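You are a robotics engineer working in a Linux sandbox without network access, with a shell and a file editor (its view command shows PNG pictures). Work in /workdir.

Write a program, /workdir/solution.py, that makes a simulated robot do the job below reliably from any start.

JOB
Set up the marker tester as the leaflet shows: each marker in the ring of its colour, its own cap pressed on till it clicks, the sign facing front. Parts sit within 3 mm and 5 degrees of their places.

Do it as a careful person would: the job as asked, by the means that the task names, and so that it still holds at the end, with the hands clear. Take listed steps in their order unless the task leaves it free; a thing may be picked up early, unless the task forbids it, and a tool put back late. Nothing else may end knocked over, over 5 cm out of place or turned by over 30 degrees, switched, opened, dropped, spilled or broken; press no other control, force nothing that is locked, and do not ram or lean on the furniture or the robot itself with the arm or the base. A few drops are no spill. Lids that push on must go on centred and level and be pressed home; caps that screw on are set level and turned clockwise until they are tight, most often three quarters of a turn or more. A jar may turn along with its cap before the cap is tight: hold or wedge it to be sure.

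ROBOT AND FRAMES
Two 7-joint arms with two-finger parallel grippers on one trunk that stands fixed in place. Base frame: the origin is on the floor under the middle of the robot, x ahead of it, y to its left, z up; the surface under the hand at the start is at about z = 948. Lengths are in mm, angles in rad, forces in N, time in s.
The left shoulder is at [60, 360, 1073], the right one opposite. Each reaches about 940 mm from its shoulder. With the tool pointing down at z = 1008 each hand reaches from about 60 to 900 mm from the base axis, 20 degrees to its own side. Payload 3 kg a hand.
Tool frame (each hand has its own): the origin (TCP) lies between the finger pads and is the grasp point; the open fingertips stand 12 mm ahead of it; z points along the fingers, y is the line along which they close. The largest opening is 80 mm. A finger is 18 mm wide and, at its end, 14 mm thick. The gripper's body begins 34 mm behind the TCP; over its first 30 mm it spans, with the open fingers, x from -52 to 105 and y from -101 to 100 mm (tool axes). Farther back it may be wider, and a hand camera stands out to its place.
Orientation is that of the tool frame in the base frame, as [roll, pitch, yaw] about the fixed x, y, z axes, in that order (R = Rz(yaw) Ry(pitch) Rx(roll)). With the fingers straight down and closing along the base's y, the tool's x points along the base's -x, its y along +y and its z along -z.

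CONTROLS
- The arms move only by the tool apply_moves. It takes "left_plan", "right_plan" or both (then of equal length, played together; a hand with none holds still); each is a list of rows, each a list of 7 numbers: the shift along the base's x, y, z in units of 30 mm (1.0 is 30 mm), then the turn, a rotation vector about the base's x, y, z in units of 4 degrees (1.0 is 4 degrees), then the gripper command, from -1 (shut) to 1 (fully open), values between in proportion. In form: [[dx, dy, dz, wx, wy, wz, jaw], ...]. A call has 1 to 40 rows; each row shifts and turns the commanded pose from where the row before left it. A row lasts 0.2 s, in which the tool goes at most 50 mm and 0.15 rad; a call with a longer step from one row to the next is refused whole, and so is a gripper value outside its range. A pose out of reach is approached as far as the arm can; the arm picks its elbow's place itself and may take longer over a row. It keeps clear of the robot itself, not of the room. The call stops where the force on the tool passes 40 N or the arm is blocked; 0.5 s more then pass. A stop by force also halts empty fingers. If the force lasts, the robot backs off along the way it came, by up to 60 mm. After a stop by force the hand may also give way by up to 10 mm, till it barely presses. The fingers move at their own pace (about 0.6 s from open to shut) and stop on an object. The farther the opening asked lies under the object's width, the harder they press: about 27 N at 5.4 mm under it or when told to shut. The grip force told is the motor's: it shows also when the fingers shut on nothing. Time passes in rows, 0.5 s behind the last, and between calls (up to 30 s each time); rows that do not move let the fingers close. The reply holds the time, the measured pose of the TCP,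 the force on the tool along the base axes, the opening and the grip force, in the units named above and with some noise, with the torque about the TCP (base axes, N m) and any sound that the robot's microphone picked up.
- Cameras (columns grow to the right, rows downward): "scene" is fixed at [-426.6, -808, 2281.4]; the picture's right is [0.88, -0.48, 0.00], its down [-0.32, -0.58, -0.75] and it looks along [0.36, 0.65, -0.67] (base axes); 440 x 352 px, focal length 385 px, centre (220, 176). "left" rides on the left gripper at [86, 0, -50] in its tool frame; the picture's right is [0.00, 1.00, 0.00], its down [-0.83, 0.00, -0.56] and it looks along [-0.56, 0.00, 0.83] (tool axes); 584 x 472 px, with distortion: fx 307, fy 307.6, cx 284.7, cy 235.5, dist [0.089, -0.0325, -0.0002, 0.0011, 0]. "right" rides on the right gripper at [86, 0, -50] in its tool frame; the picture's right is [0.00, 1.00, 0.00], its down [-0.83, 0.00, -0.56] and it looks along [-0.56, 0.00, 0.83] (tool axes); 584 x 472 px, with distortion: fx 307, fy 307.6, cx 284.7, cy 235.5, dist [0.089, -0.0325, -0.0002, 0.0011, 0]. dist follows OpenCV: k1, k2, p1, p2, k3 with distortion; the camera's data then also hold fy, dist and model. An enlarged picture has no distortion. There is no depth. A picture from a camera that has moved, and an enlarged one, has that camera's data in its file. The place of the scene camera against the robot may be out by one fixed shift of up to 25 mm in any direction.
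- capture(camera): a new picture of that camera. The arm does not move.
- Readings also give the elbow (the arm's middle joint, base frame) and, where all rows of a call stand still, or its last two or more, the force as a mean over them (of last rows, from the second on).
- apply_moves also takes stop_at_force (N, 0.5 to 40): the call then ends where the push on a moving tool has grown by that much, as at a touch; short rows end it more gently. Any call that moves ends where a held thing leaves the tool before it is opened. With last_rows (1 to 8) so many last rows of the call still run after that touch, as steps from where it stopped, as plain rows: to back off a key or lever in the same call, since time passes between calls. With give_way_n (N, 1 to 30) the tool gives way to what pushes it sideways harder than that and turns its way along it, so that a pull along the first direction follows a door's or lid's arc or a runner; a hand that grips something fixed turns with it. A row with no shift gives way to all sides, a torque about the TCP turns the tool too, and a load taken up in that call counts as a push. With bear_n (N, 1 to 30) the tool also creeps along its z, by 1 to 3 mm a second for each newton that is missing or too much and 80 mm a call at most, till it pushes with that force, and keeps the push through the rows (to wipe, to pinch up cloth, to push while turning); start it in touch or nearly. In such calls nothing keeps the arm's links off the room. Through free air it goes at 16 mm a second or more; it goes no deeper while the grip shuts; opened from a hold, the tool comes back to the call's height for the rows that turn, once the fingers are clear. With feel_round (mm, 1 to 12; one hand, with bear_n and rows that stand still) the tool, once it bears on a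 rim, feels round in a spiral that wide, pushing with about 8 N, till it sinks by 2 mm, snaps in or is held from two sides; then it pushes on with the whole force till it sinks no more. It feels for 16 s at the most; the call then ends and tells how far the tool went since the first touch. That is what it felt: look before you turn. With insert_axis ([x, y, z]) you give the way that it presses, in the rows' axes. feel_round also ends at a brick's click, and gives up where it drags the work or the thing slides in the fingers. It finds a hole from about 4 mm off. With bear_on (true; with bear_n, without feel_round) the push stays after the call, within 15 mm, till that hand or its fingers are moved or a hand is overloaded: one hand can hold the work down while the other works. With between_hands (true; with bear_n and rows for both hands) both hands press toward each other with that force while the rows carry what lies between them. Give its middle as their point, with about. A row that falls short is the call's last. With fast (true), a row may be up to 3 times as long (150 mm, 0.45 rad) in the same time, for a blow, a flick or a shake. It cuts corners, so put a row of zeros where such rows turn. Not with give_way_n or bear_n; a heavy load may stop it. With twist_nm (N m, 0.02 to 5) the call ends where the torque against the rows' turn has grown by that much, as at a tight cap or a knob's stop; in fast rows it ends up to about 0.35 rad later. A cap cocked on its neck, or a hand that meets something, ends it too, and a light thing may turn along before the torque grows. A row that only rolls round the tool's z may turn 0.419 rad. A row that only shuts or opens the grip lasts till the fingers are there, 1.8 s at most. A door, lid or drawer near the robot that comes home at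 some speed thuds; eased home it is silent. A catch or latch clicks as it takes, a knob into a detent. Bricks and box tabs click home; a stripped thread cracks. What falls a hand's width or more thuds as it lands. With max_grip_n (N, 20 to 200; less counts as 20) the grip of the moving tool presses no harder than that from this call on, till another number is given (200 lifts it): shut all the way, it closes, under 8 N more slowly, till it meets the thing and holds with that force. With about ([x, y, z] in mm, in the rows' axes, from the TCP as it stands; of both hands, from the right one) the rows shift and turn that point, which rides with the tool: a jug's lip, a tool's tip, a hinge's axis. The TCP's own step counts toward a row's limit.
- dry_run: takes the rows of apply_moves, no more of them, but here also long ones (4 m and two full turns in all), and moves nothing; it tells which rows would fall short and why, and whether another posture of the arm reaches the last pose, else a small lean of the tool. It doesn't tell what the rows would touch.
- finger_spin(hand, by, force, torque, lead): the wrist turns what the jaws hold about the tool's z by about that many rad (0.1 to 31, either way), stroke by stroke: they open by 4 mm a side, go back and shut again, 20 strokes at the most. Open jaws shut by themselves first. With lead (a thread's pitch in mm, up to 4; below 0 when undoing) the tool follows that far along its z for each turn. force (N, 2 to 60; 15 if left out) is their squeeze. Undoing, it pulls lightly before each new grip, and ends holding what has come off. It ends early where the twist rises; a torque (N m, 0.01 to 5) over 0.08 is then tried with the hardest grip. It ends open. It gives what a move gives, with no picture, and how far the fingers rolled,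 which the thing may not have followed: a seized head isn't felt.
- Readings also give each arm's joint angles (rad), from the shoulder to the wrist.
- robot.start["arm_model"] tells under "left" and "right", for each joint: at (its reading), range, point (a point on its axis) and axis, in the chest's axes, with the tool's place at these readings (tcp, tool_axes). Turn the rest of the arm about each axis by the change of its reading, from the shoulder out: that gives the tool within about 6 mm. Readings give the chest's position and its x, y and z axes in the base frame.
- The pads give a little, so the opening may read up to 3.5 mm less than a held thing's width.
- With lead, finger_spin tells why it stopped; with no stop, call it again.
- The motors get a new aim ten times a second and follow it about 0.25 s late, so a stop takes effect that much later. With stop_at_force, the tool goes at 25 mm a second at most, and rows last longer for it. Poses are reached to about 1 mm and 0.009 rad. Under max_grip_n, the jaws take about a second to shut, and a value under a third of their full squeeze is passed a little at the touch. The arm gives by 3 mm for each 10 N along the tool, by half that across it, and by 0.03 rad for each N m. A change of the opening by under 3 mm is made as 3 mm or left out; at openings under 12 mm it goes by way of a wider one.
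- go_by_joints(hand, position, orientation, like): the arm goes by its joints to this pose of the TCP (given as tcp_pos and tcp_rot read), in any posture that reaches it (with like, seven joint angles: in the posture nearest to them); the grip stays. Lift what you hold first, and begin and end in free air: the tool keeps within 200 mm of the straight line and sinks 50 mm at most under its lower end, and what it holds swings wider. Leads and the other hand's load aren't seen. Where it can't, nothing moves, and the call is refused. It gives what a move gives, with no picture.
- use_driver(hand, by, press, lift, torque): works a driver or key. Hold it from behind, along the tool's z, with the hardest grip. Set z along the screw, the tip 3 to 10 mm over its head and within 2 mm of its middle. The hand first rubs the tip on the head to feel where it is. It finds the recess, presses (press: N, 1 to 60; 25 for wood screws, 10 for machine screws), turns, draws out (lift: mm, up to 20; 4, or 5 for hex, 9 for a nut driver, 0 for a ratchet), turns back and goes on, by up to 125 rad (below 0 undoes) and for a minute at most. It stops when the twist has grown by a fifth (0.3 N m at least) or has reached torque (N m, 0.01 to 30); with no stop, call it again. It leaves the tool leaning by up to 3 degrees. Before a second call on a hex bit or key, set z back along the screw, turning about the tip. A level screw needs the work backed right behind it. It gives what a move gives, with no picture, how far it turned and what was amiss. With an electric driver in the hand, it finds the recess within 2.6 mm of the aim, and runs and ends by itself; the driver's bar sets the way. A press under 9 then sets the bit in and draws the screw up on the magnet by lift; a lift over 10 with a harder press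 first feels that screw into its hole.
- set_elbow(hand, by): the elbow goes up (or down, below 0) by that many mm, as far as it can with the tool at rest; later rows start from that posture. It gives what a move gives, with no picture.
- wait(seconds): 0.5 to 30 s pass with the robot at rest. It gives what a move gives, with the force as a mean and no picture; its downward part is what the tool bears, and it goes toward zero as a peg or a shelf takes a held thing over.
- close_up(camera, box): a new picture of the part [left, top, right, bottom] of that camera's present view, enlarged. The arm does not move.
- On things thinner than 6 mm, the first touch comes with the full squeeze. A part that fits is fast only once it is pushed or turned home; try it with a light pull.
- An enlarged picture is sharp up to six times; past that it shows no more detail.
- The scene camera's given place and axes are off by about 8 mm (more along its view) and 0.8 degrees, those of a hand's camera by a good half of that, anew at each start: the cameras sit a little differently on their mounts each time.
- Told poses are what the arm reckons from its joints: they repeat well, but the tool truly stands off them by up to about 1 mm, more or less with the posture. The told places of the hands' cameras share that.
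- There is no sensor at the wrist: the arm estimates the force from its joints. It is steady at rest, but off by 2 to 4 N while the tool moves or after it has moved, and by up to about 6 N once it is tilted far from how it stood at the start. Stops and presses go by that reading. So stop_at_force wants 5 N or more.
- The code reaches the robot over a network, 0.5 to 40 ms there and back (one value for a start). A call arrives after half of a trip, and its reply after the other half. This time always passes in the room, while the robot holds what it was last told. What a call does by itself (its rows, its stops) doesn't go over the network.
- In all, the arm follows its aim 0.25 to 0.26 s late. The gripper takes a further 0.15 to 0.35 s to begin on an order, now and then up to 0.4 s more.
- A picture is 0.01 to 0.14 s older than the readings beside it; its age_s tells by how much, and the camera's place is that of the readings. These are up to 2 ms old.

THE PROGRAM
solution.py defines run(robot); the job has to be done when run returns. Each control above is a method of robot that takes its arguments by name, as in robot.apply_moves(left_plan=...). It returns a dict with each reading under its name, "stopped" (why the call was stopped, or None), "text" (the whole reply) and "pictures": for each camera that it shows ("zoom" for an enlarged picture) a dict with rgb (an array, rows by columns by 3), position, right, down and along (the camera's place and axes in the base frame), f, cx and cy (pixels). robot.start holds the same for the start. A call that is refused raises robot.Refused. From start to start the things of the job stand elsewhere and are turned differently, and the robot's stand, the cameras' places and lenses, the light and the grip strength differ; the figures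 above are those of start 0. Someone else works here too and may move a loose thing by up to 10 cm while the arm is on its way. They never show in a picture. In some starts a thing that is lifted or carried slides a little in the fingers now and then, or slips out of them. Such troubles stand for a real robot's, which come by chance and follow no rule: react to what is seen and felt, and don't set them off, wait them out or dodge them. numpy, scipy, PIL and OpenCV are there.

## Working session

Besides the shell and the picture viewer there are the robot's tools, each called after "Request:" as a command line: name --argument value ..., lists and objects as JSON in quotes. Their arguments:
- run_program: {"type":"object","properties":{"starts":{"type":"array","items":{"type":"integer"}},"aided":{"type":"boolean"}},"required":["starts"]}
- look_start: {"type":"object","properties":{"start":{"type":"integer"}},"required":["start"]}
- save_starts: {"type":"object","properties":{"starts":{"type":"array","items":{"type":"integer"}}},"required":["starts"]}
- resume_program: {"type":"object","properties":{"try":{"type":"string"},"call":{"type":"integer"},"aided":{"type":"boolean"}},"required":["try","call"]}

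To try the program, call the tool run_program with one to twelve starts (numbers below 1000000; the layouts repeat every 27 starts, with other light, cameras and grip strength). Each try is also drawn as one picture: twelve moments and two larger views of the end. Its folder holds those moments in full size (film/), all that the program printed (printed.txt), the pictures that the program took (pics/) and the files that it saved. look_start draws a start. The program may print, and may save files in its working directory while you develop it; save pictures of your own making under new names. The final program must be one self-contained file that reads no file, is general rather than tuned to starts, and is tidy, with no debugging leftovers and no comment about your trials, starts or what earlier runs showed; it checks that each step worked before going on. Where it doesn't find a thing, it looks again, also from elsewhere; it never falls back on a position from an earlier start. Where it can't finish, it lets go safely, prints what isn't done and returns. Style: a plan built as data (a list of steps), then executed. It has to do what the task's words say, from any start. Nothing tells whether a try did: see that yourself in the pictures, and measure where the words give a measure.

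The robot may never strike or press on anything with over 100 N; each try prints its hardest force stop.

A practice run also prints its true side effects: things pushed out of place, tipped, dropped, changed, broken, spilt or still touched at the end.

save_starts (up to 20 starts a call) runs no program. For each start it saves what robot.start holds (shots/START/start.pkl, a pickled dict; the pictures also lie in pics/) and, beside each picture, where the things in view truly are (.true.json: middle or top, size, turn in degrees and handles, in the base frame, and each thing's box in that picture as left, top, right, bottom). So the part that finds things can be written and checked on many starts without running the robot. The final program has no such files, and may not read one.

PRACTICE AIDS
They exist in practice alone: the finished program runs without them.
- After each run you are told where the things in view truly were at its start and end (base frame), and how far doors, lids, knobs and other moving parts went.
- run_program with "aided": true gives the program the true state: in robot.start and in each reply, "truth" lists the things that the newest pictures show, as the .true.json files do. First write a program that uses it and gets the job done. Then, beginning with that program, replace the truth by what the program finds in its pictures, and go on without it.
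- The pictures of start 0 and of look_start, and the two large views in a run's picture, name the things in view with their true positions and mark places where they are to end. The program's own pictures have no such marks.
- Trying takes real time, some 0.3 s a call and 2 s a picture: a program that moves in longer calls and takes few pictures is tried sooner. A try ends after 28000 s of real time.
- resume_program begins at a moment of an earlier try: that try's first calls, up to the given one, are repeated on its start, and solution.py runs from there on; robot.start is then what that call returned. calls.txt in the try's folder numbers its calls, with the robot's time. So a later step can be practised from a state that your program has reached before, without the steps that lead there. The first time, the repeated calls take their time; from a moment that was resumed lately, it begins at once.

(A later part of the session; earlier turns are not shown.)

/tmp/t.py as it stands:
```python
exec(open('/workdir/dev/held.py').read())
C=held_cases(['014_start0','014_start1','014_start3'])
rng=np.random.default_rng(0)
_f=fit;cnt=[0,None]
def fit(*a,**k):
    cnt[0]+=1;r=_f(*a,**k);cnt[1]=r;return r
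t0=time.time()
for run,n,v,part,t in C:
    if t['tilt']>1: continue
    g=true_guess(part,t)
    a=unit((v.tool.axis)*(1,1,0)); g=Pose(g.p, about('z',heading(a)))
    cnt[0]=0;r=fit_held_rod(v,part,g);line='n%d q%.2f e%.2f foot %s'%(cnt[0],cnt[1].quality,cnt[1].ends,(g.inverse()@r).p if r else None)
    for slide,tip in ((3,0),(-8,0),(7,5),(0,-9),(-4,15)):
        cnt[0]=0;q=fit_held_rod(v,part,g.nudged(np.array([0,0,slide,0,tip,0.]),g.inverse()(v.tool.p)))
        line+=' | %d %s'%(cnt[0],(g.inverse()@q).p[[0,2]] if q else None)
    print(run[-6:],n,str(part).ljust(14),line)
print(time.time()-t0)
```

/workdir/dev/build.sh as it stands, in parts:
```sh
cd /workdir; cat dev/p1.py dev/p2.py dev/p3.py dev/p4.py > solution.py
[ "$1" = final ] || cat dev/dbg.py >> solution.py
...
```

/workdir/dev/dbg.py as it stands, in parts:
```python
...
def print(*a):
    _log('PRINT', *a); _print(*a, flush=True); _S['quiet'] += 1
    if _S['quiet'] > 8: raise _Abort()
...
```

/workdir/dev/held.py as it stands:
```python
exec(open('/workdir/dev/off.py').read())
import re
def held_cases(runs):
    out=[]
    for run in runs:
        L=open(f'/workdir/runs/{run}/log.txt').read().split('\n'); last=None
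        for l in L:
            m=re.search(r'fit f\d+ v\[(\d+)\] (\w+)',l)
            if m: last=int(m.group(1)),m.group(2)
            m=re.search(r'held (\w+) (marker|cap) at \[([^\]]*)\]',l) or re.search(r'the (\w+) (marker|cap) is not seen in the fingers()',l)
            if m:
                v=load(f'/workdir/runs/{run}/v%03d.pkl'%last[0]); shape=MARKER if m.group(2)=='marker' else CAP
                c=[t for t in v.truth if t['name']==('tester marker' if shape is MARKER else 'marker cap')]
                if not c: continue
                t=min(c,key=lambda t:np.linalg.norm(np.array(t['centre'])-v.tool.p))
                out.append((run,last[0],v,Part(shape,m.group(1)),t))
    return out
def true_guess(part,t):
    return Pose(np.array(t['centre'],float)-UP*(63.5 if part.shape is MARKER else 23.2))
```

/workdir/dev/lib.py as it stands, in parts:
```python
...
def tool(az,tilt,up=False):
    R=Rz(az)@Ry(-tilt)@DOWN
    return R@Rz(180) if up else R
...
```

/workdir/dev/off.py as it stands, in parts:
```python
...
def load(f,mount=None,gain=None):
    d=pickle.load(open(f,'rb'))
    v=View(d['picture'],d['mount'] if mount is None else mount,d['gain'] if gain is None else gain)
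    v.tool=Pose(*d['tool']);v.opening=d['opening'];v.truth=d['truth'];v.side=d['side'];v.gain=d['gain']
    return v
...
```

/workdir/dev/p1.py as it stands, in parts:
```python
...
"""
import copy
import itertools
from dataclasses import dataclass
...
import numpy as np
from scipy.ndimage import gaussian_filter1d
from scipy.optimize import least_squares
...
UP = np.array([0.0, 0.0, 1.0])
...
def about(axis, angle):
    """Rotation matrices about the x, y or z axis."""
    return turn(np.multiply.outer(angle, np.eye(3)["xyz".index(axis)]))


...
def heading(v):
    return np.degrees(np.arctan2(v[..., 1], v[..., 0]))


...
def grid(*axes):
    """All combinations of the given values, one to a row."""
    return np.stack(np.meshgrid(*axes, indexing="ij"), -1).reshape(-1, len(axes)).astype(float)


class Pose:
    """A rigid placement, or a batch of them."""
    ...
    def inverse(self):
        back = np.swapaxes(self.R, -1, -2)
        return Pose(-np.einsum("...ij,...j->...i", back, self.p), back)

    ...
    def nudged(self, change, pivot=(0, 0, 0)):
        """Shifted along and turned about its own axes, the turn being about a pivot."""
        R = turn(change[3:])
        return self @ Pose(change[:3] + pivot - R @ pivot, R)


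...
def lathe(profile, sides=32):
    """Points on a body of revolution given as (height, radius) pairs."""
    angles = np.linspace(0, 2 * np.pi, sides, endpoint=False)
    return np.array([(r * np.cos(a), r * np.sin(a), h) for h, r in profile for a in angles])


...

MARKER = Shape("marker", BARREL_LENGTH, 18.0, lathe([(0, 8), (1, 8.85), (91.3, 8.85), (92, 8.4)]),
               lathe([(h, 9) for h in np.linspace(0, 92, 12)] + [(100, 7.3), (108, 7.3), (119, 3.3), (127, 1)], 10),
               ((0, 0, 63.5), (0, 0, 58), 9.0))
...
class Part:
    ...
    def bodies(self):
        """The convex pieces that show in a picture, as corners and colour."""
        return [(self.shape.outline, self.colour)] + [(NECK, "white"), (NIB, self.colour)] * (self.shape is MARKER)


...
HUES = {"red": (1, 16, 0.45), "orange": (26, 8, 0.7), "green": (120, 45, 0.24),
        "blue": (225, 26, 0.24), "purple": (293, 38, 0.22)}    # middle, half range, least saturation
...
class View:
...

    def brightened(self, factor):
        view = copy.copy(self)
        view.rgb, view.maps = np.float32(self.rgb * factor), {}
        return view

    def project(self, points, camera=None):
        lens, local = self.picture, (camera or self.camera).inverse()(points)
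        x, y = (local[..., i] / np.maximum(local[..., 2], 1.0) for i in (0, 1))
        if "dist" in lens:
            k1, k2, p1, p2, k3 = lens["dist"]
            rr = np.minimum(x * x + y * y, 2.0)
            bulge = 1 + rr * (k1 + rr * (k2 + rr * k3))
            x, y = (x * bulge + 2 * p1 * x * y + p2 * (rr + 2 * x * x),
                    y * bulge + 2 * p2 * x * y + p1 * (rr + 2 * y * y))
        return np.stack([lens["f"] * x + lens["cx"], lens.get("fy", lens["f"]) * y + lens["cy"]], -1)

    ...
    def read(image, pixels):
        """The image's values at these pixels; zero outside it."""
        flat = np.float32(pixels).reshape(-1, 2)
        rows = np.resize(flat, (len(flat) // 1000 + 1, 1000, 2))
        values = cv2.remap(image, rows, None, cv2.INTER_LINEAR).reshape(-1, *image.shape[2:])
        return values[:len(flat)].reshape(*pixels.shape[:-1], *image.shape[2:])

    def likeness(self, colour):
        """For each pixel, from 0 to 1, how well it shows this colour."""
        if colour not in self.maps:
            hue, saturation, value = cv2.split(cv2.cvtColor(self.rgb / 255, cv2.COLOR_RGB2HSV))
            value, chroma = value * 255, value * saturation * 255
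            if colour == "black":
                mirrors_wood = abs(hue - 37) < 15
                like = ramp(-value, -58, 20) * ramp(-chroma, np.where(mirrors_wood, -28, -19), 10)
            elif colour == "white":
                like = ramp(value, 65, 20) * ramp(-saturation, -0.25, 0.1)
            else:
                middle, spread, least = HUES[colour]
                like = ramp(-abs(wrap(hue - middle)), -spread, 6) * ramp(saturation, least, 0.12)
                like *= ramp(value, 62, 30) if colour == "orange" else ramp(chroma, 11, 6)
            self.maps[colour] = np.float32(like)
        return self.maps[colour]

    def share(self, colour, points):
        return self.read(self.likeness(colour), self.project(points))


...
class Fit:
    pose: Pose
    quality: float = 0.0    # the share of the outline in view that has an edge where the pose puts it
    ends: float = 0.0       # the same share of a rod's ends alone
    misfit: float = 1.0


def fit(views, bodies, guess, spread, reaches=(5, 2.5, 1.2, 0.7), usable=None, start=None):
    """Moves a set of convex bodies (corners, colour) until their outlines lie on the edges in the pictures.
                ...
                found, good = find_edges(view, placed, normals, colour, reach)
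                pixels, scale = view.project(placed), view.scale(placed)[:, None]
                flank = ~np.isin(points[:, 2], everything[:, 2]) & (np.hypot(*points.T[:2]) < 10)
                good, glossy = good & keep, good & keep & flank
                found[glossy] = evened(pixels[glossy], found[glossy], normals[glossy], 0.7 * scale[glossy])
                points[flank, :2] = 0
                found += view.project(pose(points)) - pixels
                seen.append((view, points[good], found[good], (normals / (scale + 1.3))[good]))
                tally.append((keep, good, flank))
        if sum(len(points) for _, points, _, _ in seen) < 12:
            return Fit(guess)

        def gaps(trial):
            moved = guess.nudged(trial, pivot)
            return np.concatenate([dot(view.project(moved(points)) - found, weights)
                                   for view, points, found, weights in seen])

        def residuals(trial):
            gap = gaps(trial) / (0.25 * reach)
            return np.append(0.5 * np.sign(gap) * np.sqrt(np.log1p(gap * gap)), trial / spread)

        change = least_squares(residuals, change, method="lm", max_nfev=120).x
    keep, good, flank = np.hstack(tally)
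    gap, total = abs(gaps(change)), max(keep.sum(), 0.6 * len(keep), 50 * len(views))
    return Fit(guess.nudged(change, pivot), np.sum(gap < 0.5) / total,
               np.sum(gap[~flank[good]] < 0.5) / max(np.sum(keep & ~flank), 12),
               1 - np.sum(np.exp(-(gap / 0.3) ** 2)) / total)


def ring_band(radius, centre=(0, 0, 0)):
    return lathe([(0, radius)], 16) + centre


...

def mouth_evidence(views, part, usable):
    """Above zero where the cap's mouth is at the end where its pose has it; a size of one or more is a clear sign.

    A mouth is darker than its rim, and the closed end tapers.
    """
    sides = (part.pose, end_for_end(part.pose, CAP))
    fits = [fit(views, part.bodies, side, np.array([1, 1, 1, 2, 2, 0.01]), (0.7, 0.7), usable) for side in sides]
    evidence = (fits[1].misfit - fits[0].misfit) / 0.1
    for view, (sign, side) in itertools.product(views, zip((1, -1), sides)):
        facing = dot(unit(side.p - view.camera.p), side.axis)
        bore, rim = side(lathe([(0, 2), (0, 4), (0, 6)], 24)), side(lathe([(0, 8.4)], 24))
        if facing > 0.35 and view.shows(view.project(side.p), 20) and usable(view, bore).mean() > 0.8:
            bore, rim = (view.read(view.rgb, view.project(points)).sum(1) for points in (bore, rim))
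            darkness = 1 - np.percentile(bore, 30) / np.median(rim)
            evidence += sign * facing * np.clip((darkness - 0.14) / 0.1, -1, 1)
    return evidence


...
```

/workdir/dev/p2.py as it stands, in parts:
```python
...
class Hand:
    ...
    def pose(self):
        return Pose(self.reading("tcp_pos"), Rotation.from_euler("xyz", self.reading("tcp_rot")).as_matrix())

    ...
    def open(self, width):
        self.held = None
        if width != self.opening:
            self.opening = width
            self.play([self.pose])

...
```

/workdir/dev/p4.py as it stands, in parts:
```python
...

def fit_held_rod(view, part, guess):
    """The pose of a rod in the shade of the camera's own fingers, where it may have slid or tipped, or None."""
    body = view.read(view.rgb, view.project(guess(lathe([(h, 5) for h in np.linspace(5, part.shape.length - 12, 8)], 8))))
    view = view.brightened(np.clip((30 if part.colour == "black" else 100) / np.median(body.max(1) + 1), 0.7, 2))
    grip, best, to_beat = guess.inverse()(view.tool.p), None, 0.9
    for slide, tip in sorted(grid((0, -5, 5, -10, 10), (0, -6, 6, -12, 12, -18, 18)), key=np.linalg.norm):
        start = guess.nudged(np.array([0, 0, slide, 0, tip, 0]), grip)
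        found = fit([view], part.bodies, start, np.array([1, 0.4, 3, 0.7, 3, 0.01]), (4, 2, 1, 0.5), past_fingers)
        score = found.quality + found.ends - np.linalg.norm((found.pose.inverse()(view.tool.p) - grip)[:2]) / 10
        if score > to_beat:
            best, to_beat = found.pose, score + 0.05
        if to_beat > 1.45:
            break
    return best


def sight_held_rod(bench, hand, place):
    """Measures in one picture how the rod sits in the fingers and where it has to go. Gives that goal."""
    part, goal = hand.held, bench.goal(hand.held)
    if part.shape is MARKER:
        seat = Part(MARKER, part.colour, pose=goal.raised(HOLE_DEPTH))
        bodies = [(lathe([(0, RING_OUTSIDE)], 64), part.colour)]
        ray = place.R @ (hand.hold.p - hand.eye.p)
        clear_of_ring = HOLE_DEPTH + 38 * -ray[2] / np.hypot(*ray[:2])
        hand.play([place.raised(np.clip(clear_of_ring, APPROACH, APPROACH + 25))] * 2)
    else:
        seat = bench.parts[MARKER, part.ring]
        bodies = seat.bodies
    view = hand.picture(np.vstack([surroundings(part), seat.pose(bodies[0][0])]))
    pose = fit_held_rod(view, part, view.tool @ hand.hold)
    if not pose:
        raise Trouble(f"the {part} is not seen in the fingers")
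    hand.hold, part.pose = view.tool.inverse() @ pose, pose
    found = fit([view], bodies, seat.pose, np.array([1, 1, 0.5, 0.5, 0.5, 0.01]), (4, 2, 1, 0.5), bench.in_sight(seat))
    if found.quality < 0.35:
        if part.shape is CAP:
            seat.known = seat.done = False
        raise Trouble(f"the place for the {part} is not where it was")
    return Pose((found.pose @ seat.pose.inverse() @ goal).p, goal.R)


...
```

```bash
cd /workdir && python3 - <<'E'
s=open('dev/p1.py').read()
s=s.replace("    ends: float = 0.0       # the same share of a rod's ends alone\n","    ends: float = 0.0       # the same share at that end of a rod which fits worse\n")
s=s.replace("tally.append((keep, good, flank))","tally.append((keep, good, keep & ~flank & (points[:, 2] < 10), keep & ~flank & (points[:, 2] > 10)))")
old=s[s.index("    keep, good, flank = np.hstack(tally)"):s.index("def ring_band")]
new='''    keep, good, *ends = np.hstack(tally)
    gap, total = abs(gaps(change)), max(keep.sum(), 0.6 * len(keep), 50 * len(views))
    return Fit(guess.nudged(change, pivot), np.sum(gap < 0.5) / total,
               min((np.sum(gap[end[good]] < 0.5) + 1) / (end.sum() + 2) for end in ends),
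               1 - np.sum(np.exp(-(gap / 0.3) ** 2)) / total)


'''
s=s.replace(old,new)
open('dev/p1.py','w').write(s)
s=open('dev/p4.py').read()
old=s[s.index("def fit_held_rod"):s.index("def sight_held_rod(")]
new='''def fit_held_rod(view, part, guess):
    """The pose of a rod in the shade of the camera's own fingers, where it may have slid or tipped, or None."""
    if part.colour != "black":
        body = guess(lathe([(h, 5) for h in np.linspace(5, part.shape.length - 12, 8)], 8))
        view = view.brightened(np.clip(85 / np.median(view.read(view.rgb, view.project(body)).max(1) + 1), 1, 2))
    grip, best, to_beat = guess.inverse()(view.tool.p), None, 0.65
    slips = grid((0, -4, 4, -8, 8, -13, 13), (0, -5, 5, -10, 10, -16, 16) if part.shape is MARKER else (0,))
    for i, (slide, tip) in enumerate([(0, 0), *sorted(slips, key=np.linalg.norm)]):
        start = guess.nudged(np.array([0, 0, slide, 0, tip, 0]), grip)
        found = fit([view], part.bodies, start, np.array([0.7, 0.4, 3, 0.7, 3, 0.01]),
                    (3, 1.5, 1, 0.5) if i else (1, 1, 0.5), past_fingers)
        score = found.quality + found.ends - np.linalg.norm((found.pose.inverse()(view.tool.p) - grip)[:2]) / 8
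        if score > to_beat:
            best, to_beat = found.pose, score + 0.15
            if score > 1.15 and found.ends > 0.5:
                break
    return best


'''
s=s.replace(old,new)
open('dev/p4.py','w').write(s)
E
sed -i 's/((3,0),(-8,0),(7,5),(0,-9),(-4,15))/((2,0),(-8,0),(7,5),(0,-9),(-4,15)) if part.shape is MARKER else ((2,0),(-8,0),(6,0),(-3,3),(11,-2))/' /tmp/t.py; python3 /tmp/t.py
```

```text
start0 23 blue marker    n1 q0.82 e0.80 foot [0.2 0.1 0.9] | 1 [0.2 0.9] | 12 [0.2 0.9] | 13 [0.5 0.8] | 6 [0.3 0.9] | 41 [-0.4  1.2]
start0 26 black marker   n1 q0.85 e0.60 foot [ 0.9 -0.8 -0.2] | 2 [ 0.8 -0.2] | 12 [ 0.6 -0.1] | 13 [ 1.3 -0.4] | 6 [ 0.9 -0.2] | 21 [-0.2  0.3]
start0 30 purple marker  n1 q0.90 e0.90 foot [0.5 0.1 0.3] | 2 [0.5 0.3] | 12 [0.4 0.3] | 11 [-8.7 -0. ] | 6 [0.4 0.4] | 21 [-4.   0.8]
start0 33 purple cap     n1 q0.81 e0.90 foot [-0.1  0.1  0.4] | 1 [-0.1  0.4] | 6 [-0.1  0.4] | 3 [-0.1  0.4] | 4 [-0.5  0.4] | 5 [-0.   0.4]
start0 35 black cap      n1 q0.85 e0.90 foot [-0.5 -0.6  0.2] | 2 [-0.6  0.2] | 4 [-0.2  0.3] | 3 [-0.6  0.2] | 2 [-0.6  0.2] | 5 [0.3 0.2]
start0 38 blue cap       n1 q0.86 e0.90 foot [-0.3 -0.1  0.4] | 1 [-0.3  0.4] | 6 [-0.3  0.4] | 3 [-0.3  0.4] | 2 [-0.6  0.3] | 5 [-0.3  0.3]
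start0 40 orange marker  n50 q0.46 e0.45 foot [-6.9 -0.6  5.4] | 50 [-5.5  4.5] | 50 [-5.6  4.6] | 50 [-6.7  5.2] | 50 [-4.2  3.9] | 50 [-10.8   7.5]
start0 44 red marker     n1 q0.85 e0.88 foot [ 1.  -0.5  0.8] | 1 [0.9 0.9] | 12 [0.9 0.9] | 7 [1.8 0.5] | 6 [0.9 0.8] | 21 [-6.9  1.7]
start0 47 green marker   n1 q0.80 e0.64 foot [-0.9 -1.   0.1] | 2 [-0.   0.2] | 12 [0.  0.2] | 7 [-1.9  1. ] | 6 [ 0.6 -0.2] | 50 [-1.5  0.3]
start0 52 orange cap     n8 q0.00 e0.00 foot [ 0.8 -0.3  0. ] | 8 [0.7 0. ] | 8 [0.8 0. ] | 8 [0.9 0. ] | 8 [-1.1  0.4] | 8 [1.  0.1]
start0 57 orange cap     n1 q0.86 e0.85 foot [-0.2  0.3  0.6] | 1 [-0.1  0.6] | 6 [-0.1  0.6] | 3 [-0.2  0.6] | 2 [-0.3  0.5] | 5 [-0.2  0.5]
start0 59 green cap      n1 q0.81 e0.87 foot [-0.2 -0.2 -0.2] | 2 [-0.1 -0.2] | 6 [-0.2 -0.3] | 3 [-0.1 -0.2] | 2 [-0.7 -0.3] | 5 [ 0.2 -0.2]
start0 68 red cap        n1 q0.80 e0.84 foot [-0.2  0.1  0.4] | 2 [-0.2  0.4] | 6 [-0.1  0.4] | 3 [-0.2  0.4] | 4 [-1.   0.3] | 5 [1.1 0.5]
start1 23 black marker   n1 q0.82 e0.62 foot [ 0.5 -0.9  0.2] | 50 [-1.1  1.3] | 12 [0.5 0.2] | 50 [ 3.2 10.7] | 50 [ 9.3 -5.9] | 50 [-18.7 -10.3]
start1 26 blue marker    n1 q0.89 e0.78 foot [-0.  -0.7  0.2] | 1 [-0.1  0.2] | 12 [-0.   0.2] | 13 [0.1 0.2] | 6 [0.  0.2] | 21 [-0.3  0.2]
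start1 29 purple marker  n1 q0.92 e0.75 foot [ 0.4 -0.7 -0.5] | 2 [ 0.5 -0.6] | 4 [ 0.5 -0.6] | 13 [ 1.1 -0.8] | 6 [ 0.4 -0.5] | 21 [-0.4 -0.2]
start1 32 purple cap     n1 q0.90 e0.90 foot [-0.1  0.1  0.2] | 2 [-0.1  0.2] | 6 [-0.1  0.2] | 3 [-0.1  0.2] | 2 [-0.2  0.2] | 5 [-0.1  0.2]
start1 36 black cap      n1 q0.81 e0.95 foot [ 0.3 -0.4  0.5] | 1 [0.3 0.5] | 6 [0.4 0.5] | 3 [0.4 0.5] | 4 [-0.7  0.4] | 5 [1.  0.6]
start1 44 blue cap       n1 q0.77 e0.78 foot [-0.5 -0.1 -0.2] | 2 [-0.3 -0.2] | 4 [-0.5 -0.2] | 3 [-0.3 -0.2] | 2 [-1.3 -0.3] | 5 [ 0.4 -0.1]
start1 46 orange marker  n50 q0.71 e0.50 foot [0.7 0.1 0.1] | 50 [-0.7  1.1] | 50 [-2.5  2.3] | 50 [-6.5  5.1] | 50 [ 1.8 -0.6] | 50 [-7.   5.1]
start1 50 green marker   n2 q0.79 e0.67 foot [ 0.5  0.1 -0.7] | 1 [-1.3  0.9] | 12 [ 0.5 -0.7] | 7 [-1.1  0.8] | 18 [ 0.6 -0.7] | 41 [ 0.2 -0.6]
start1 53 red marker     n1 q0.91 e0.89 foot [-0.1  0.   0.8] | 2 [-0.1  0.8] | 12 [-0.1  0.8] | 13 [0.1 0.8] | 6 [-0.1  0.8] | 50 [-5.7  0.7]
start1 58 orange cap     n8 q0.00 e0.00 foot [-0.2 -0.3  0.1] | 8 [-0.1  0.1] | 8 [-0.2  0.1] | 8 [-0.1  0.1] | 8 [-1.1  0. ] | 8 [0.3 0.2]
start1 60 green cap      n1 q0.85 e0.94 foot [-0.5  0.5  0.6] | 1 [-0.5  0.6] | 6 [-0.5  0.6] | 3 [-0.5  0.6] | 4 [-1.2  0.6] | 5 [-0.   0.6]
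start1 64 red cap        n1 q0.82 e0.87 foot [ 0.1 -0.3 -0.1] | 2 [ 0.1 -0.1] | 6 [ 0.1 -0.1] | 3 [ 0.1 -0.1] | 2 [-1.3 -0.3] | 5 [1.1 0.1]
start3 23 black marker   n1 q0.93 e0.89 foot [ 1.7 -0.2 -0.3] | 3 [ 1.7 -0.3] | 50 [-0.9 -7.9] | 13 [ 2.1 -0.5] | 6 [ 1.8 -0.3] | 50 [-22.7  -6. ]
start3 26 blue marker    n1 q0.94 e0.89 foot [-0.3  0.1  0.7] | 1 [-0.4  0.7] | 12 [-0.3  0.7] | 7 [-0.2  0.7] | 6 [-0.3  0.7] | 21 [-0.6  0.8]
start3 29 purple marker  n1 q0.90 e0.78 foot [ 0.7  0.7 -0.4] | 1 [-1.9  1.1] | 5 [11.4 -6.4] | 7 [-1.3  0.8] | 6 [ 0.7 -0.4] | 21 [-0.3  0. ]
start3 32 purple cap     n1 q0.75 e0.62 foot [ 0.1  0.1 -0.3] | 2 [ 0.1 -0.2] | 4 [ 0.4 -0.4] | 3 [ 0.1 -0.2] | 2 [-0.7 -0. ] | 5 [ 0.7 -0.4]
start3 34 black cap      n1 q0.85 e0.89 foot [0.1 0.2 0.3] | 1 [0.1 0.3] | 6 [0.1 0.3] | 3 [0.1 0.3] | 2 [-0.5  0.5] | 5 [0.5 0.2]
start3 37 blue cap       n1 q0.82 e0.88 foot [-0.4  0.7  0.3] | 1 [-0.3  0.3] | 6 [-0.3  0.3] | 3 [-0.3  0.3] | 2 [-0.5  0.3] | 5 [-0.3  0.3]
start3 39 orange marker  n50 q0.54 e0.50 foot [ 0.5  0.1 -0.7] | 50 [-0.5 -0. ] | 50 [  6.4 -14.3] | 50 [-6.4  8.7] | 50 [ 1.9 -1.5] | 50 [-11.9  -2.1]
start3 42 green marker   n2 q0.86 e0.67 foot [0.7 0.3 0.7] | 1 [0.6 0.7] | 12 [0.7 0.7] | 50 [-0.5 14.7] | 6 [0.7 0.7] | 41 [0.3 0.7]
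start3 45 red marker     n1 q0.91 e0.78 foot [ 0.1 -0.1  0. ] | 2 [ 0.1 -0. ] | 12 [ 0.2 -0.1] | 13 [ 0.3 -0. ] | 6 [ 0.1 -0. ] | 21 [-0.3  0.1]
start3 48 orange cap     n8 q0.21 e0.05 foot [ 0.1  0.6 -0.1] | 8 [ 0.2 -0. ] | 8 [ 0.2 -0. ] | 8 [ 0.2 -0. ] | 4 [-0.2 -0.1] | 5 [ 0.3 -0.1]
start3 50 green cap      n1 q0.83 e0.85 foot [ 0.1 -0.3 -0.1] | 2 [ 0.  -0.1] | 6 [-0.  -0.1] | 3 [ 0.  -0.1] | 2 [-0.6 -0.1] | 5 [ 0.7 -0.1]
start3 52 red cap        n1 q0.77 e0.90 foot [ 0.1 -0.3 -0.1] | 2 [ 0.  -0.1] | 6 [-0.  -0.1] | 3 [ 0.  -0.1] | 2 [-1.6 -0.3] | 5 [ 0.1 -0.1]
98.65531349182129
```

```bash
cd /workdir && python3 - <<'E'
s=open('dev/p1.py').read()
s=s.replace("    ends: float = 0.0       # the same share at that end of a rod which fits worse\n","")
s=s.replace("tally.append((keep, good, keep & ~flank & (points[:, 2] < 10), keep & ~flank & (points[:, 2] > 10)))","tally.extend(keep)")
old=s[s.index("    keep, good, *ends = np.hstack(tally)"):s.index("def ring_band")]
new='''    gap, total = abs(gaps(change)), max(sum(tally), 0.6 * len(tally), 50 * len(views))
    return Fit(guess.nudged(change, pivot), np.sum(gap < 0.5) / total, 1 - np.sum(np.exp(-(gap / 0.3) ** 2)) / total)


'''
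s=s.replace(old,new)
old=s[s.index("    def brightened("):s.index("    def project(")]
s=s.replace(old,'')
s=s.replace("import copy\n","")
s=s.replace('''                middle, spread, least = HUES[colour]
''','''                middle, spread, least = HUES[colour.removeprefix("shaded ")]
''')
s=s.replace('''def mouth_evidence(''','''def fit_held_rod(view, part, guess):
    """The pose of a rod in the camera's own fingers, where it may have slid or tipped, or None."""
    shape, colour = part.shape, "shaded orange" if part.colour == "orange" else part.colour
    eye, grip = guess.inverse()([view.camera.p, view.tool.p])
    slide, tip = grid(np.linspace(-14, 14, 41), np.linspace(-21, 21, 61) if shape is MARKER else (0,)).T
    tipped = about("y", tip)
    poses = guess @ Pose(grip - tipped @ grip + slide[:, None] * tipped[..., 2], tipped)
    near_side = about("z", heading(eye) + np.arange(-40, 41, 10))[..., 0] * shape.width / 2

    def shown(depths):
        points = np.vstack([near_side + h * UP for depth in depths for h in (depth, shape.length - depth)])
        return view.share(colour, poses.p[:, None] + points @ np.swapaxes(poses.R, 1, 2)).mean(1)

    score = shown((0.7, 1.5, 3, 6)) - shown((-0.7, -1.5, -3, -6)) - np.hypot(slide, tip) / 100
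    found = fit([view], [(shape.outline, colour), *part.bodies[1:]], poses[score.argmax()],
                np.array([0.7, 0.4, 1, 0.7, 1, 0.01]), (1, 1, 0.5), past_fingers)
    return found.pose if found.quality > 0.4 else None


def mouth_evidence(''')
open('dev/p1.py','w').write(s)
s=open('dev/p4.py').read()
old=s[s.index("def fit_held_rod"):s.index("def sight_held_rod(")]
s=s.replace(old,'')
open('dev/p4.py','w').write(s)
E
sed -i "s/line='n%d q%.2f e%.2f foot %s'%(cnt\[0\],cnt\[1\].quality,cnt\[1\].ends,/line='q%.2f foot %s'%(cnt[1].quality,/; s/' | %d %s'%(cnt\[0\],/' | %.2f %s'%(cnt[1].quality,/" /tmp/t.py; python3 /tmp/t.py
```

```text
start0 23 blue marker    q0.83 foot [0.4 0.  0.9] | 0.91 [0.4 0.9] | 0.78 [0.4 0.9] | 0.90 [1.  0.4] | 0.86 [0.4 0.9] | 0.78 [0.1 0.9]
start0 26 black marker   q0.89 foot [ 1.1 -0.9 -0.3] | 0.60 [-10.    7.3] | 0.89 [ 1.2 -0.3] | 0.54 [-9.2  6.4] | 0.90 [ 1.1 -0.3] | 0.62 [-12.9   8.8]
start0 30 purple marker  q0.83 foot [0.7 0.1 0.3] | 0.86 [0.7 0.3] | 0.93 [0.7 0.2] | 0.57 [-8.1 -0. ] | 0.86 [0.6 0.3] | 0.65 [-9.2  0.7]
start0 33 purple cap     q0.80 foot [0.1 0.  0.4] | 0.77 [0.1 0.4] | 0.83 [0.1 0.4] | 0.83 [0.1 0.4] | 0.79 [-0.9  0.4] | 0.82 [0.7 0.5]
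start0 35 black cap      q0.85 foot [-0.5 -0.6  0.2] | 0.90 [-0.5  0.2] | 0.85 [-0.5  0.2] | 0.85 [-0.5  0.2] | 0.82 [-0.7  0. ] | 0.80 [0.5 0.1]
start0 38 blue cap       q0.86 foot [-0.2 -0.1  0.4] | 0.85 [-0.2  0.4] | 0.85 [-0.2  0.4] | 0.85 [-0.2  0.4] | 0.82 [-0.8  0.3] | 0.88 [0.2 0.5]
start0 40 orange marker  q0.61 foot [-12.9  -0.5   0.6] | 0.56 [-13.    0.6] | 0.63 [-13.6   0.8] | 0.64 [-12.6   0.3] | 0.50 [-13.    0.6] | 0.60 [-14.8   1.6]
start0 44 red marker     q0.90 foot [ 1.6 -0.6  0.6] | 0.82 [1.6 0.6] | 0.88 [1.6 0.6] | 0.85 [2.3 0.4] | 0.86 [1.5 0.7] | 0.48 [-12.9   1.8]
start0 47 green marker   q0.77 foot [ 0.6 -1.1 -0.3] | 0.82 [ 0.6 -0.3] | 0.76 [ 0.6 -0.2] | 0.80 [ 0.7 -0.3] | 0.85 [ 0.6 -0.2] | 0.81 [-0.   0.2]
start0 52 orange cap     q0.74 foot [ 0.6 -0.3  0.1] | 0.72 [0.6 0.1] | 0.72 [0.6 0.1] | 0.72 [0.6 0.1] | 0.72 [-0.7  0.4] | 0.71 [1.2 0. ]
start0 57 orange cap     q0.85 foot [-0.1  0.4  0.6] | 0.85 [-0.1  0.6] | 0.88 [-0.   0.6] | 0.88 [-0.   0.6] | 0.90 [-0.7  0.4] | 0.83 [0.3 0.7]
start0 59 green cap      q0.82 foot [ 0.2 -0.2 -0.2] | 0.81 [ 0.2 -0.2] | 0.82 [ 0.1 -0.2] | 0.82 [ 0.1 -0.2] | 0.73 [-1.  -0.3] | 0.76 [ 0.9 -0.1]
start0 68 red cap        q0.79 foot [0.2 0.1 0.4] | 0.75 [0.2 0.4] | 0.80 [0.1 0.4] | 0.79 [0.2 0.4] | 0.88 [-1.6  0.2] | 0.72 [1.5 0.6]
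start1 23 black marker   q0.77 foot [ 0.9 -0.9  0.1] | 0.82 [0.8 0.1] | 0.72 [ 4.5 -2.4] | 0.76 [-8.9  6.7] | 0.81 [ 1.4 -0. ] | 0.35 None
start1 26 blue marker    q0.80 foot [ 0.1 -0.7  0.2] | 0.86 [0.  0.2] | 0.89 [0.2 0.2] | 0.87 [0.2 0.2] | 0.88 [0.1 0.2] | 0.87 [0.1 0.2]
start1 29 purple marker  q0.90 foot [ 0.8 -0.7 -0.7] | 0.92 [ 0.6 -0.6] | 0.88 [ 0.6 -0.6] | 0.91 [ 0.9 -0.7] | 0.88 [ 0.8 -0.7] | 0.62 [-13.4   0.3]
start1 32 purple cap     q0.90 foot [0.  0.1 0.2] | 0.88 [0.  0.3] | 0.90 [0.  0.3] | 0.90 [0.  0.3] | 0.88 [-0.6  0.1] | 0.87 [0.4 0.3]
start1 36 black cap      q0.82 foot [ 0.6 -0.3  0.5] | 0.80 [0.6 0.5] | 0.81 [0.6 0.5] | 0.81 [0.6 0.5] | 0.82 [-1.   0.4] | 0.85 [1.6 0.6]
start1 44 blue cap       q0.76 foot [ 0.1 -0.1 -0.1] | 0.78 [ 0.1 -0.1] | 0.78 [ 0.1 -0.1] | 0.78 [ 0.1 -0.1] | 0.77 [-1.5 -0.3] | 0.73 [1.2 0. ]
start1 46 orange marker  q0.92 foot [-0.   0.1  0.7] | 0.79 [-8.2  0.7] | 0.83 [-8.2  0.7] | 0.73 [-8.   0.4] | 0.92 [0.  0.7] | 0.79 [-10.7   1.1]
start1 50 green marker   q0.76 foot [ 0.4  0.6 -0.7] | 0.83 [ 0.7 -0.7] | 0.74 [ 0.8 -0.7] | 0.84 [ 0.7 -0.7] | 0.87 [ 0.7 -0.7] | 0.72 [ 0.2 -0.7]
start1 53 red marker     q0.86 foot [-0.  -0.   0.8] | 0.89 [-0.   0.8] | 0.89 [0.4 0.5] | 0.88 [0.2 0.8] | 0.86 [-0.1  0.8] | 0.34 None
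start1 58 orange cap     q0.85 foot [-0.2 -0.3  0.2] | 0.85 [-0.2  0.2] | 0.86 [-0.2  0.2] | 0.86 [-0.2  0.2] | 0.80 [-1.8  0. ] | 0.84 [0.7 0.3]
start1 60 green cap      q0.89 foot [-0.1  0.5  0.6] | 0.87 [-0.   0.7] | 0.90 [-0.1  0.6] | 0.90 [-0.1  0.6] | 0.86 [-1.4  0.5] | 0.87 [0.8 0.8]
start1 64 red cap        q0.83 foot [ 0.2 -0.3 -0. ] | 0.83 [ 0.3 -0. ] | 0.80 [ 0.2 -0.1] | 0.80 [ 0.2 -0.1] | 0.78 [-1.7 -0.3] | 0.77 [1.5 0.1]
start3 23 black marker   q0.45 foot [-16.9   0.4  14.5] | 0.38 None | 0.49 [-19.8 -14.7] | 0.54 [-14.8  12.6] | 0.64 [-14.5  12.6] | 0.36 None
start3 26 blue marker    q0.94 foot [-0.1  0.   0.6] | 0.95 [-0.1  0.6] | 0.92 [-0.   0.6] | 0.95 [-0.   0.6] | 0.91 [-0.   0.6] | 0.88 [-0.2  0.7]
start3 29 purple marker  q0.84 foot [ 0.9  0.7 -0.5] | 0.86 [ 1.1 -0.5] | 0.86 [ 1.2 -0.5] | 0.85 [ 1.4 -0.7] | 0.71 [ 3.  -0.3] | 0.79 [ 0.6 -0.3]
start3 32 purple cap     q0.79 foot [-0.2  0.1 -0.1] | 0.77 [-0.1 -0.2] | 0.79 [-0.1 -0.2] | 0.79 [-0.1 -0.2] | 0.76 [-2.4 -0. ] | 0.79 [ 0.9 -0.4]
start3 34 black cap      q0.87 foot [0.1 0.2 0.3] | 0.86 [0.2 0.3] | 0.87 [0.2 0.3] | 0.87 [0.2 0.3] | 0.88 [-1.1  0.6] | 0.85 [1.1 0.1]
start3 37 blue cap       q0.83 foot [-0.3  0.7  0.4] | 0.78 [-0.3  0.4] | 0.82 [-0.3  0.4] | 0.82 [-0.3  0.4] | 0.85 [-0.7  0.2] | 0.81 [0.1 0.5]
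start3 39 orange marker  q0.68 foot [-15.1   0.5   0.2] | 0.66 [-14.5  -0. ] | 0.69 [-14.6  -0. ] | 0.59 [-14.4  -0.1] | 0.57 [-14.5  -0. ] | 0.58 [-16.3   0.8]
start3 42 green marker   q0.88 foot [1.5 0.3 0.1] | 0.88 [1.4 0.2] | 0.91 [1.4 0.2] | 0.90 [1.3 0.3] | 0.86 [1.5 0.1] | 0.83 [1.3 0.2]
start3 45 red marker     q0.92 foot [ 0.3 -0.1 -0.1] | 0.83 [ 0.2 -0. ] | 0.90 [ 0.2 -0. ] | 0.89 [ 0.3 -0.1] | 0.90 [ 0.3 -0.1] | 0.91 [ 0.2 -0.1]
start3 48 orange cap     q0.74 foot [ 0.2  0.6 -0.1] | 0.75 [ 0.2 -0.1] | 0.73 [ 0.2 -0.1] | 0.73 [ 0.2 -0.1] | 0.74 [-0.9 -0.2] | 0.73 [0.9 0.1]
start3 50 green cap      q0.82 foot [ 0.4 -0.3 -0.1] | 0.85 [ 0.5 -0.1] | 0.83 [ 0.5 -0.1] | 0.83 [ 0.5 -0.1] | 0.88 [-0.9 -0.2] | 0.83 [ 1.4 -0. ]
start3 52 red cap        q0.77 foot [ 0.  -0.3 -0.1] | 0.74 [ 0.  -0.1] | 0.77 [ 0.1 -0.1] | 0.77 [ 0.1 -0.1] | 0.79 [-1.4 -0.3] | 0.67 [1.1 0. ]
7.5622453689575195
```

```bash
cd /workdir && python3 - <<'E'
s=open('dev/p1.py').read()
s=s.replace("    misfit: float = 1.0\n","    misfit: float = 1.0\n    ends: float = 0.0       # the same share at that end of a rod which fits worse\n")
s=s.replace('''    quality: float = 0.0    # the share of the outline in view that has an edge where the pose puts it
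    misfit: float = 1.0
    ends: float = 0.0       # the same share at that end of a rod which fits worse
''','''    quality: float = 0.0    # the share of the outline in view that has an edge where the pose puts it
    ends: float = 0.0       # the same share at that end of a rod which fits worse
    misfit: float = 1.0
''')
s=s.replace("tally.extend(keep)","tally.append((keep, good, keep & ~flank & (points[:, 2] < 10), keep & ~flank & (points[:, 2] > 10)))")
old=s[s.index("    gap, total = abs(gaps(change)), max(sum(tally)"):s.index("def ring_band")]
new='''    keep, good, *ends = np.hstack(tally)
    gap, total = abs(gaps(change)), max(keep.sum(), 0.6 * len(keep), 50 * len(views))
    return Fit(guess.nudged(change, pivot), np.sum(gap < 0.5) / total,
               min((np.sum(gap[end[good]] < 0.5) + 1) / (end.sum() + 2) for end in ends),
               1 - np.sum(np.exp(-(gap / 0.3) ** 2)) / total)


'''
s=s.replace(old,new)
s=s.replace("from scipy.ndimage import gaussian_filter1d","from scipy.ndimage import gaussian_filter1d, maximum_filter")
old=s[s.index("def fit_held_rod"):s.index("def mouth_evidence")]
new='''def fit_held_rod(view, part, guess):
    """The pose of a rod in the camera's own fingers, or None. If it has slid or tipped, its ends show how far."""
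    shape, colour = part.shape, "shaded orange" if part.colour == "orange" else part.colour
    eye, grip = guess.inverse()([view.camera.p, view.tool.p])
    slide, tip = grid(np.linspace(-14, 14, 57), np.linspace(-21, 21, 85) if shape is MARKER else (0,)).T
    tipped = about("y", tip)
    poses = guess @ Pose(grip - tipped @ grip + slide[:, None] * tipped[..., 2], tipped)
    near_side = about("z", heading(eye) + np.arange(-45, 46, 15))[..., 0] * (shape.width / 2 - 0.5)

    def at(image, *heights):
        points = np.vstack([near_side + h * UP for h in heights])
        return view.read(image, view.project(poses.p[:, None] + points @ np.swapaxes(poses.R, 1, 2)))

    score = -np.hypot(slide, tip) / 100
    for end, inward in ((0, 1), (shape.length, -1)):
        step = np.linalg.norm(at(view.rgb, end + inward) - at(view.rgb, end - inward), axis=2)
        score += np.tanh(np.median(step, axis=1) / 30) * at(view.likeness(colour), *end + inward * np.array((1, 3, 6))).mean(1)
    peaks = np.nonzero(score == maximum_filter(score.reshape(57, -1), 5).ravel())[0]
    best, to_beat = None, 0.65
    for start in [guess, *(poses[i] for i in peaks[np.argsort(-score[peaks])[:10]])]:
        found = fit([view], [(shape.outline, colour), *part.bodies[1:]], start, np.array([0.7, 0.4, 1.5, 0.7, 1.5, 0.01]),
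                    (1, 1, 0.5), past_fingers)
        if found.quality + found.ends > to_beat:
            best, to_beat = found.pose, found.quality + found.ends + 0.1
            if found.quality > 0.7 and found.ends > 0.55:
                break
    return best


'''
s=s.replace(old,new)
open('dev/p1.py','w').write(s)
E
sed -i "s/line='q%.2f foot %s'%(cnt\[1\].quality,/line='n%d q%.2f e%.2f foot %s'%(cnt[0],cnt[1].quality,cnt[1].ends,/; s/' | %.2f %s'%(cnt\[1\].quality,/' | %d %s'%(cnt[0],/" /tmp/t.py; python3 /tmp/t.py
```

```text
start0 23 blue marker    n1 q0.86 e0.80 foot [0.2 0.  0.9] | 1 [0.2 0.9] | 2 [0.2 0.9] | 2 [0.4 0.9] | 2 [0.2 0.9] | 2 [0. 1.]
start0 26 black marker   n1 q0.82 e0.56 foot [ 0.6 -0.9 -0. ] | 2 [ 0.9 -0.2] | 2 [ 0.9 -0.2] | 2 [ 1.1 -0.3] | 2 [ 1.  -0.3] | 2 [ 0.6 -0.1]
start0 30 purple marker  n1 q0.89 e0.90 foot [0.4 0.2 0.3] | 2 [0.5 0.3] | 2 [0.5 0.3] | 2 [0.8 0.2] | 2 [0.5 0.3] | 2 [-0.2  0.6]
start0 33 purple cap     n1 q0.79 e0.85 foot [0.1 0.1 0.4] | 1 [0.1 0.4] | 2 [0.1 0.4] | 2 [0.1 0.4] | 2 [-0.8  0.4] | 2 [0.5 0.5]
start0 35 black cap      n1 q0.88 e0.95 foot [-0.5 -0.6  0.2] | 2 [-0.5  0.2] | 2 [-0.5  0.2] | 2 [-0.5  0.2] | 2 [-0.7  0.1] | 2 [0.4 0.1]
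start0 38 blue cap       n1 q0.86 e0.88 foot [-0.3 -0.1  0.4] | 1 [-0.3  0.4] | 2 [-0.2  0.4] | 2 [-0.2  0.4] | 2 [-0.7  0.3] | 2 [0.1 0.4]
start0 40 orange marker  n1 q0.91 e0.82 foot [ 1.2 -0.6  0.4] | 2 [1.4 0.3] | 2 [1.4 0.3] | 2 [1.7 0.2] | 2 [1.5 0.3] | 2 [0.8 0.6]
start0 44 red marker     n1 q0.86 e0.73 foot [ 0.8 -0.5  0.9] | 1 [0.7 0.9] | 2 [1.1 0.8] | 2 [1.7 0.6] | 2 [1.1 0.8] | 2 [0.2 1.2]
start0 47 green marker   n11 q0.77 e0.18 foot [-0.9 -1.   0.1] | 2 [-1.   0.1] | 2 [-1.   0.1] | 2 [-0.8  0. ] | 2 [-1.   0.1] | 2 [-1.2  0.2]
start0 52 orange cap     n1 q0.73 e0.63 foot [ 0.7 -0.3  0.1] | 2 [0.7 0.1] | 2 [0.7 0.1] | 2 [0.7 0.1] | 11 [-0.4  0.3] | 2 [1.1 0. ]
start0 57 orange cap     n1 q0.86 e0.88 foot [-0.1  0.3  0.6] | 1 [-0.1  0.6] | 2 [-0.1  0.6] | 2 [-0.1  0.6] | 2 [-0.6  0.5] | 2 [0.2 0.6]
start0 59 green cap      n1 q0.79 e0.75 foot [ 0.1 -0.2 -0.2] | 2 [ 0.1 -0.2] | 2 [ 0.1 -0.2] | 2 [ 0.1 -0.2] | 2 [-0.9 -0.3] | 2 [ 0.7 -0.1]
start0 68 red cap        n1 q0.77 e0.78 foot [0.1 0.1 0.4] | 2 [0.1 0.4] | 2 [0.1 0.4] | 2 [0.1 0.4] | 2 [-1.4  0.2] | 2 [1.3 0.6]
start1 23 black marker   n1 q0.81 e0.62 foot [ 0.5 -0.9  0.2] | 2 [0.5 0.2] | 2 [0.5 0.2] | 2 [0.7 0.1] | 2 [0.5 0.2] | 2 [0.2 0.3]
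start1 26 blue marker    n1 q0.92 e0.67 foot [-0.  -0.8  0.2] | 2 [-0.   0.2] | 2 [-0.   0.2] | 2 [0.  0.2] | 2 [-0.   0.2] | 2 [-0.1  0.2]
start1 29 purple marker  n1 q0.94 e0.85 foot [ 0.4 -0.7 -0.5] | 2 [ 0.5 -0.6] | 2 [ 0.5 -0.6] | 2 [ 0.7 -0.7] | 2 [ 0.5 -0.6] | 2 [-0.  -0.3]
start1 32 purple cap     n1 q0.90 e0.95 foot [-0.   0.1  0.2] | 2 [-0.   0.2] | 2 [-0.   0.2] | 2 [-0.   0.2] | 2 [-0.5  0.1] | 2 [0.3 0.3]
start1 36 black cap      n1 q0.83 e0.91 foot [ 0.5 -0.3  0.5] | 1 [0.6 0.5] | 2 [0.5 0.5] | 2 [0.5 0.5] | 2 [-0.9  0.4] | 2 [1.4 0.6]
start1 44 blue cap       n1 q0.78 e0.74 foot [-0.  -0.1 -0.1] | 2 [-0.  -0.1] | 2 [-0.  -0.1] | 2 [-0.  -0.1] | 2 [-1.4 -0.3] | 2 [ 1. -0.]
start1 46 orange marker  n1 q0.95 e0.73 foot [-0.1  0.1  0.7] | 1 [-0.2  0.8] | 2 [-0.1  0.7] | 2 [-0.1  0.7] | 2 [-0.1  0.7] | 2 [-0.7  1. ]
start1 50 green marker   n1 q0.74 e0.67 foot [ 0.1  0.7 -0.7] | 1 [-1.2  0.9] | 2 [-0.4 -0.8] | 2 [-0.2 -0.8] | 2 [-0.4 -0.8] | 2 [ 0.5 -0.7]
start1 53 red marker     n1 q0.87 e0.56 foot [-0.1 -0.   0.8] | 1 [-0.1  0.8] | 2 [-0.1  0.8] | 2 [0.  0.8] | 2 [-0.1  0.8] | 2 [-0.3  0.8]
start1 58 orange cap     n1 q0.86 e0.91 foot [-0.3 -0.3  0.1] | 2 [-0.3  0.1] | 2 [-0.3  0.1] | 2 [-0.3  0.1] | 2 [-1.5  0. ] | 2 [0.5 0.2]
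start1 60 green cap      n1 q0.89 e0.91 foot [-0.2  0.5  0.6] | 1 [-0.1  0.6] | 2 [-0.2  0.6] | 2 [-0.2  0.6] | 2 [-1.3  0.5] | 2 [0.7 0.7]
start1 64 red cap        n1 q0.83 e0.89 foot [ 0.2 -0.3 -0.1] | 2 [ 0.2 -0.1] | 2 [ 0.2 -0.1] | 2 [ 0.2 -0.1] | 2 [-1.5 -0.3] | 2 [1.3 0.1]
start3 23 black marker   n1 q0.89 e0.89 foot [ 1.5 -0.1 -0.2] | 2 [ 1.8 -0.3] | 2 [ 1.8 -0.3] | 2 [ 1.9 -0.4] | 2 [ 1.7 -0.3] | 2 [ 1.2 -0.1]
start3 26 blue marker    n1 q0.87 e0.89 foot [-0.3  0.1  0.7] | 1 [-0.3  0.7] | 2 [-0.3  0.7] | 2 [-0.2  0.7] | 2 [-0.3  0.7] | 2 [-0.5  0.7]
start3 29 purple marker  n1 q0.82 e0.89 foot [ 0.7  0.7 -0.4] | 2 [ 0.8 -0.4] | 2 [ 0.8 -0.4] | 2 [ 1.  -0.5] | 2 [ 0.8 -0.4] | 2 [ 0.1 -0.2]
start3 32 purple cap     n1 q0.76 e0.68 foot [-0.1  0.1 -0.2] | 2 [-0.  -0.2] | 2 [-0.  -0.2] | 2 [-0.  -0.2] | 2 [-1.6  0.1] | 2 [ 0.9 -0.4]
start3 34 black cap      n1 q0.84 e0.84 foot [0.2 0.2 0.3] | 1 [0.1 0.3] | 2 [0.1 0.3] | 2 [0.1 0.3] | 2 [-1.   0.7] | 2 [0.9 0.1]
start3 37 blue cap       n1 q0.81 e0.83 foot [-0.3  0.7  0.4] | 1 [-0.3  0.4] | 2 [-0.3  0.4] | 2 [-0.3  0.4] | 2 [-0.6  0.2] | 2 [-0.   0.4]
start3 39 orange marker  n1 q0.92 e0.89 foot [-0.   0.1 -0.3] | 2 [ 0.3 -0.5] | 2 [ 0.3 -0.5] | 2 [ 0.5 -0.6] | 2 [ 0.3 -0.5] | 2 [-0.2 -0.3]
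start3 42 green marker   n1 q0.88 e0.78 foot [1.3 0.3 0.2] | 2 [1.3 0.2] | 2 [1.3 0.2] | 2 [1.4 0.2] | 2 [1.3 0.2] | 2 [0.6 0.7]
start3 45 red marker     n1 q0.91 e0.78 foot [ 0.1 -0.1  0. ] | 2 [0.1 0. ] | 2 [0.1 0. ] | 2 [ 0.3 -0.1] | 2 [0.1 0. ] | 2 [-0.1  0.1]
start3 48 orange cap     n10 q0.24 e0.05 foot [ 0.2  0.6 -0.1] | 10 [ 0.2 -0.1] | 10 [ 0.2 -0.1] | 11 [ 0.2 -0.1] | 2 [-2.5 -0.5] | 2 [ 0.7 -0. ]
start3 50 green cap      n1 q0.87 e0.90 foot [ 0.3 -0.3 -0.1] | 2 [ 0.3 -0.1] | 2 [ 0.3 -0.1] | 2 [ 0.3 -0.1] | 2 [-0.8 -0.1] | 2 [ 1.3 -0. ]
start3 52 red cap        n1 q0.76 e0.78 foot [ 0.1 -0.3 -0.1] | 2 [ 0.1 -0.1] | 2 [ 0.1 -0.1] | 2 [ 0.1 -0.1] | 2 [-1.4 -0.3] | 11 [1. 0.]
12.549687385559082
```

```bash
cd /workdir && sed -i 's/lathe(\[(0, 8), (1, 8.85), (91.3, 8.85), (92, 8.4)\])/lathe([(0.2, 8), (1.2, 8.85), (91.3, 8.85), (92, 8.4)])/' dev/p1.py && python3 - <<'E'
import pickle,glob,re
for run in ('014_start0','014_start1'):
    prev=None
    for f in sorted(glob.glob(f'/workdir/runs/{run}/v*.pkl')):
        t=pickle.load(open(f,'rb'))['truth']
        s=[(x.get('centre'),x['yaw']) for x in t if 'stand' in x['name']]
        m=sorted(x['centre'][:2] for x in t if x['name']=='tester marker' and x['centre'][2] in (1030,1050))
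        if s and s!=prev: print(run,f[-8:],s,m); prev=s
E
grep -n "look ->\|sight_sign\|feel" runs/014_start0/log.txt | tail -12 | cut -c1-150
```

```text
014_start0 v001.pkl [([741.0, 60.0, 986.0], -90.0)] []
014_start0 v062.pkl [([742.0, 60.0, 986.0], -90.0)] [[709.0, 60.0], [709.0, 112.0], [710.0, 8.0], [755.0, 113.0], [756.0, 8.0], [756.0, 60.0]]
014_start1 v001.pkl [([741.0, 160.0, 986.0], -90.0)] []
444:[  649 1321]    feel -> touched=False off [-0.1 -0.8 -0. ] F [3.6, -4.0, -1.4]
446:[  668 1374]    look -> v69 left [ 768.6  121.  1262.4] az -70 tilt 44 elbow [249.0, 292.1, 1330.0]
447:[  673 1389]    look -> v70 left [ 731.1   79.6 1239.8] az -20 tilt 31 elbow [182.8, 250.1, 1355.1]
449:[  673 1389]    sight_sign -> sign at [ 790.4   60.9 1128.3] tilt 0.3 head 84 err [ 0.4 -0.1  0.3] (tilt 0 yaw 0.0)
451:[  676 1399]    feel -> touched=True off [-0.5  0.2 21.6] F [3.7, -3.7, 1.9]
452:[  683 1419]    look -> v71 left [ 766.   121.4 1262.5] az -70 tilt 44 elbow [245.9, 290.1, 1332.1]
453:[  688 1434]    look -> v72 left [ 731.1   79.2 1239.3] az -20 tilt 31 elbow [183.8, 252.0, 1354.9]
455:[  688 1434]    sight_sign -> sign at [ 790.4   58.8 1126.8] tilt 0.1 head 60 err [ 0.4 -0.2  0.8] (tilt 0 yaw 0.0)
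456:[  694 1453]    feel -> touched=False off [0.7 0.1 1.6] F [4.9, -2.0, 3.2]
457:[  698 1461]    look -> v73 left [ 778.   122.4 1194.8] az -80 tilt 31 elbow [290.1, 283.1, 1291.8]
458:[  702 1468]    look -> v74 left [ 734.9   89.5 1196.5] az -30 tilt 31 elbow [190.0, 260.9, 1356.2]
460:[  702 1468]    sight_sign -> sign at [ 791.1   59.5 1081.9] tilt 0.1 head -152 err [ 0.1 -0.5  0.9] (tilt 0 yaw 0.0)
```

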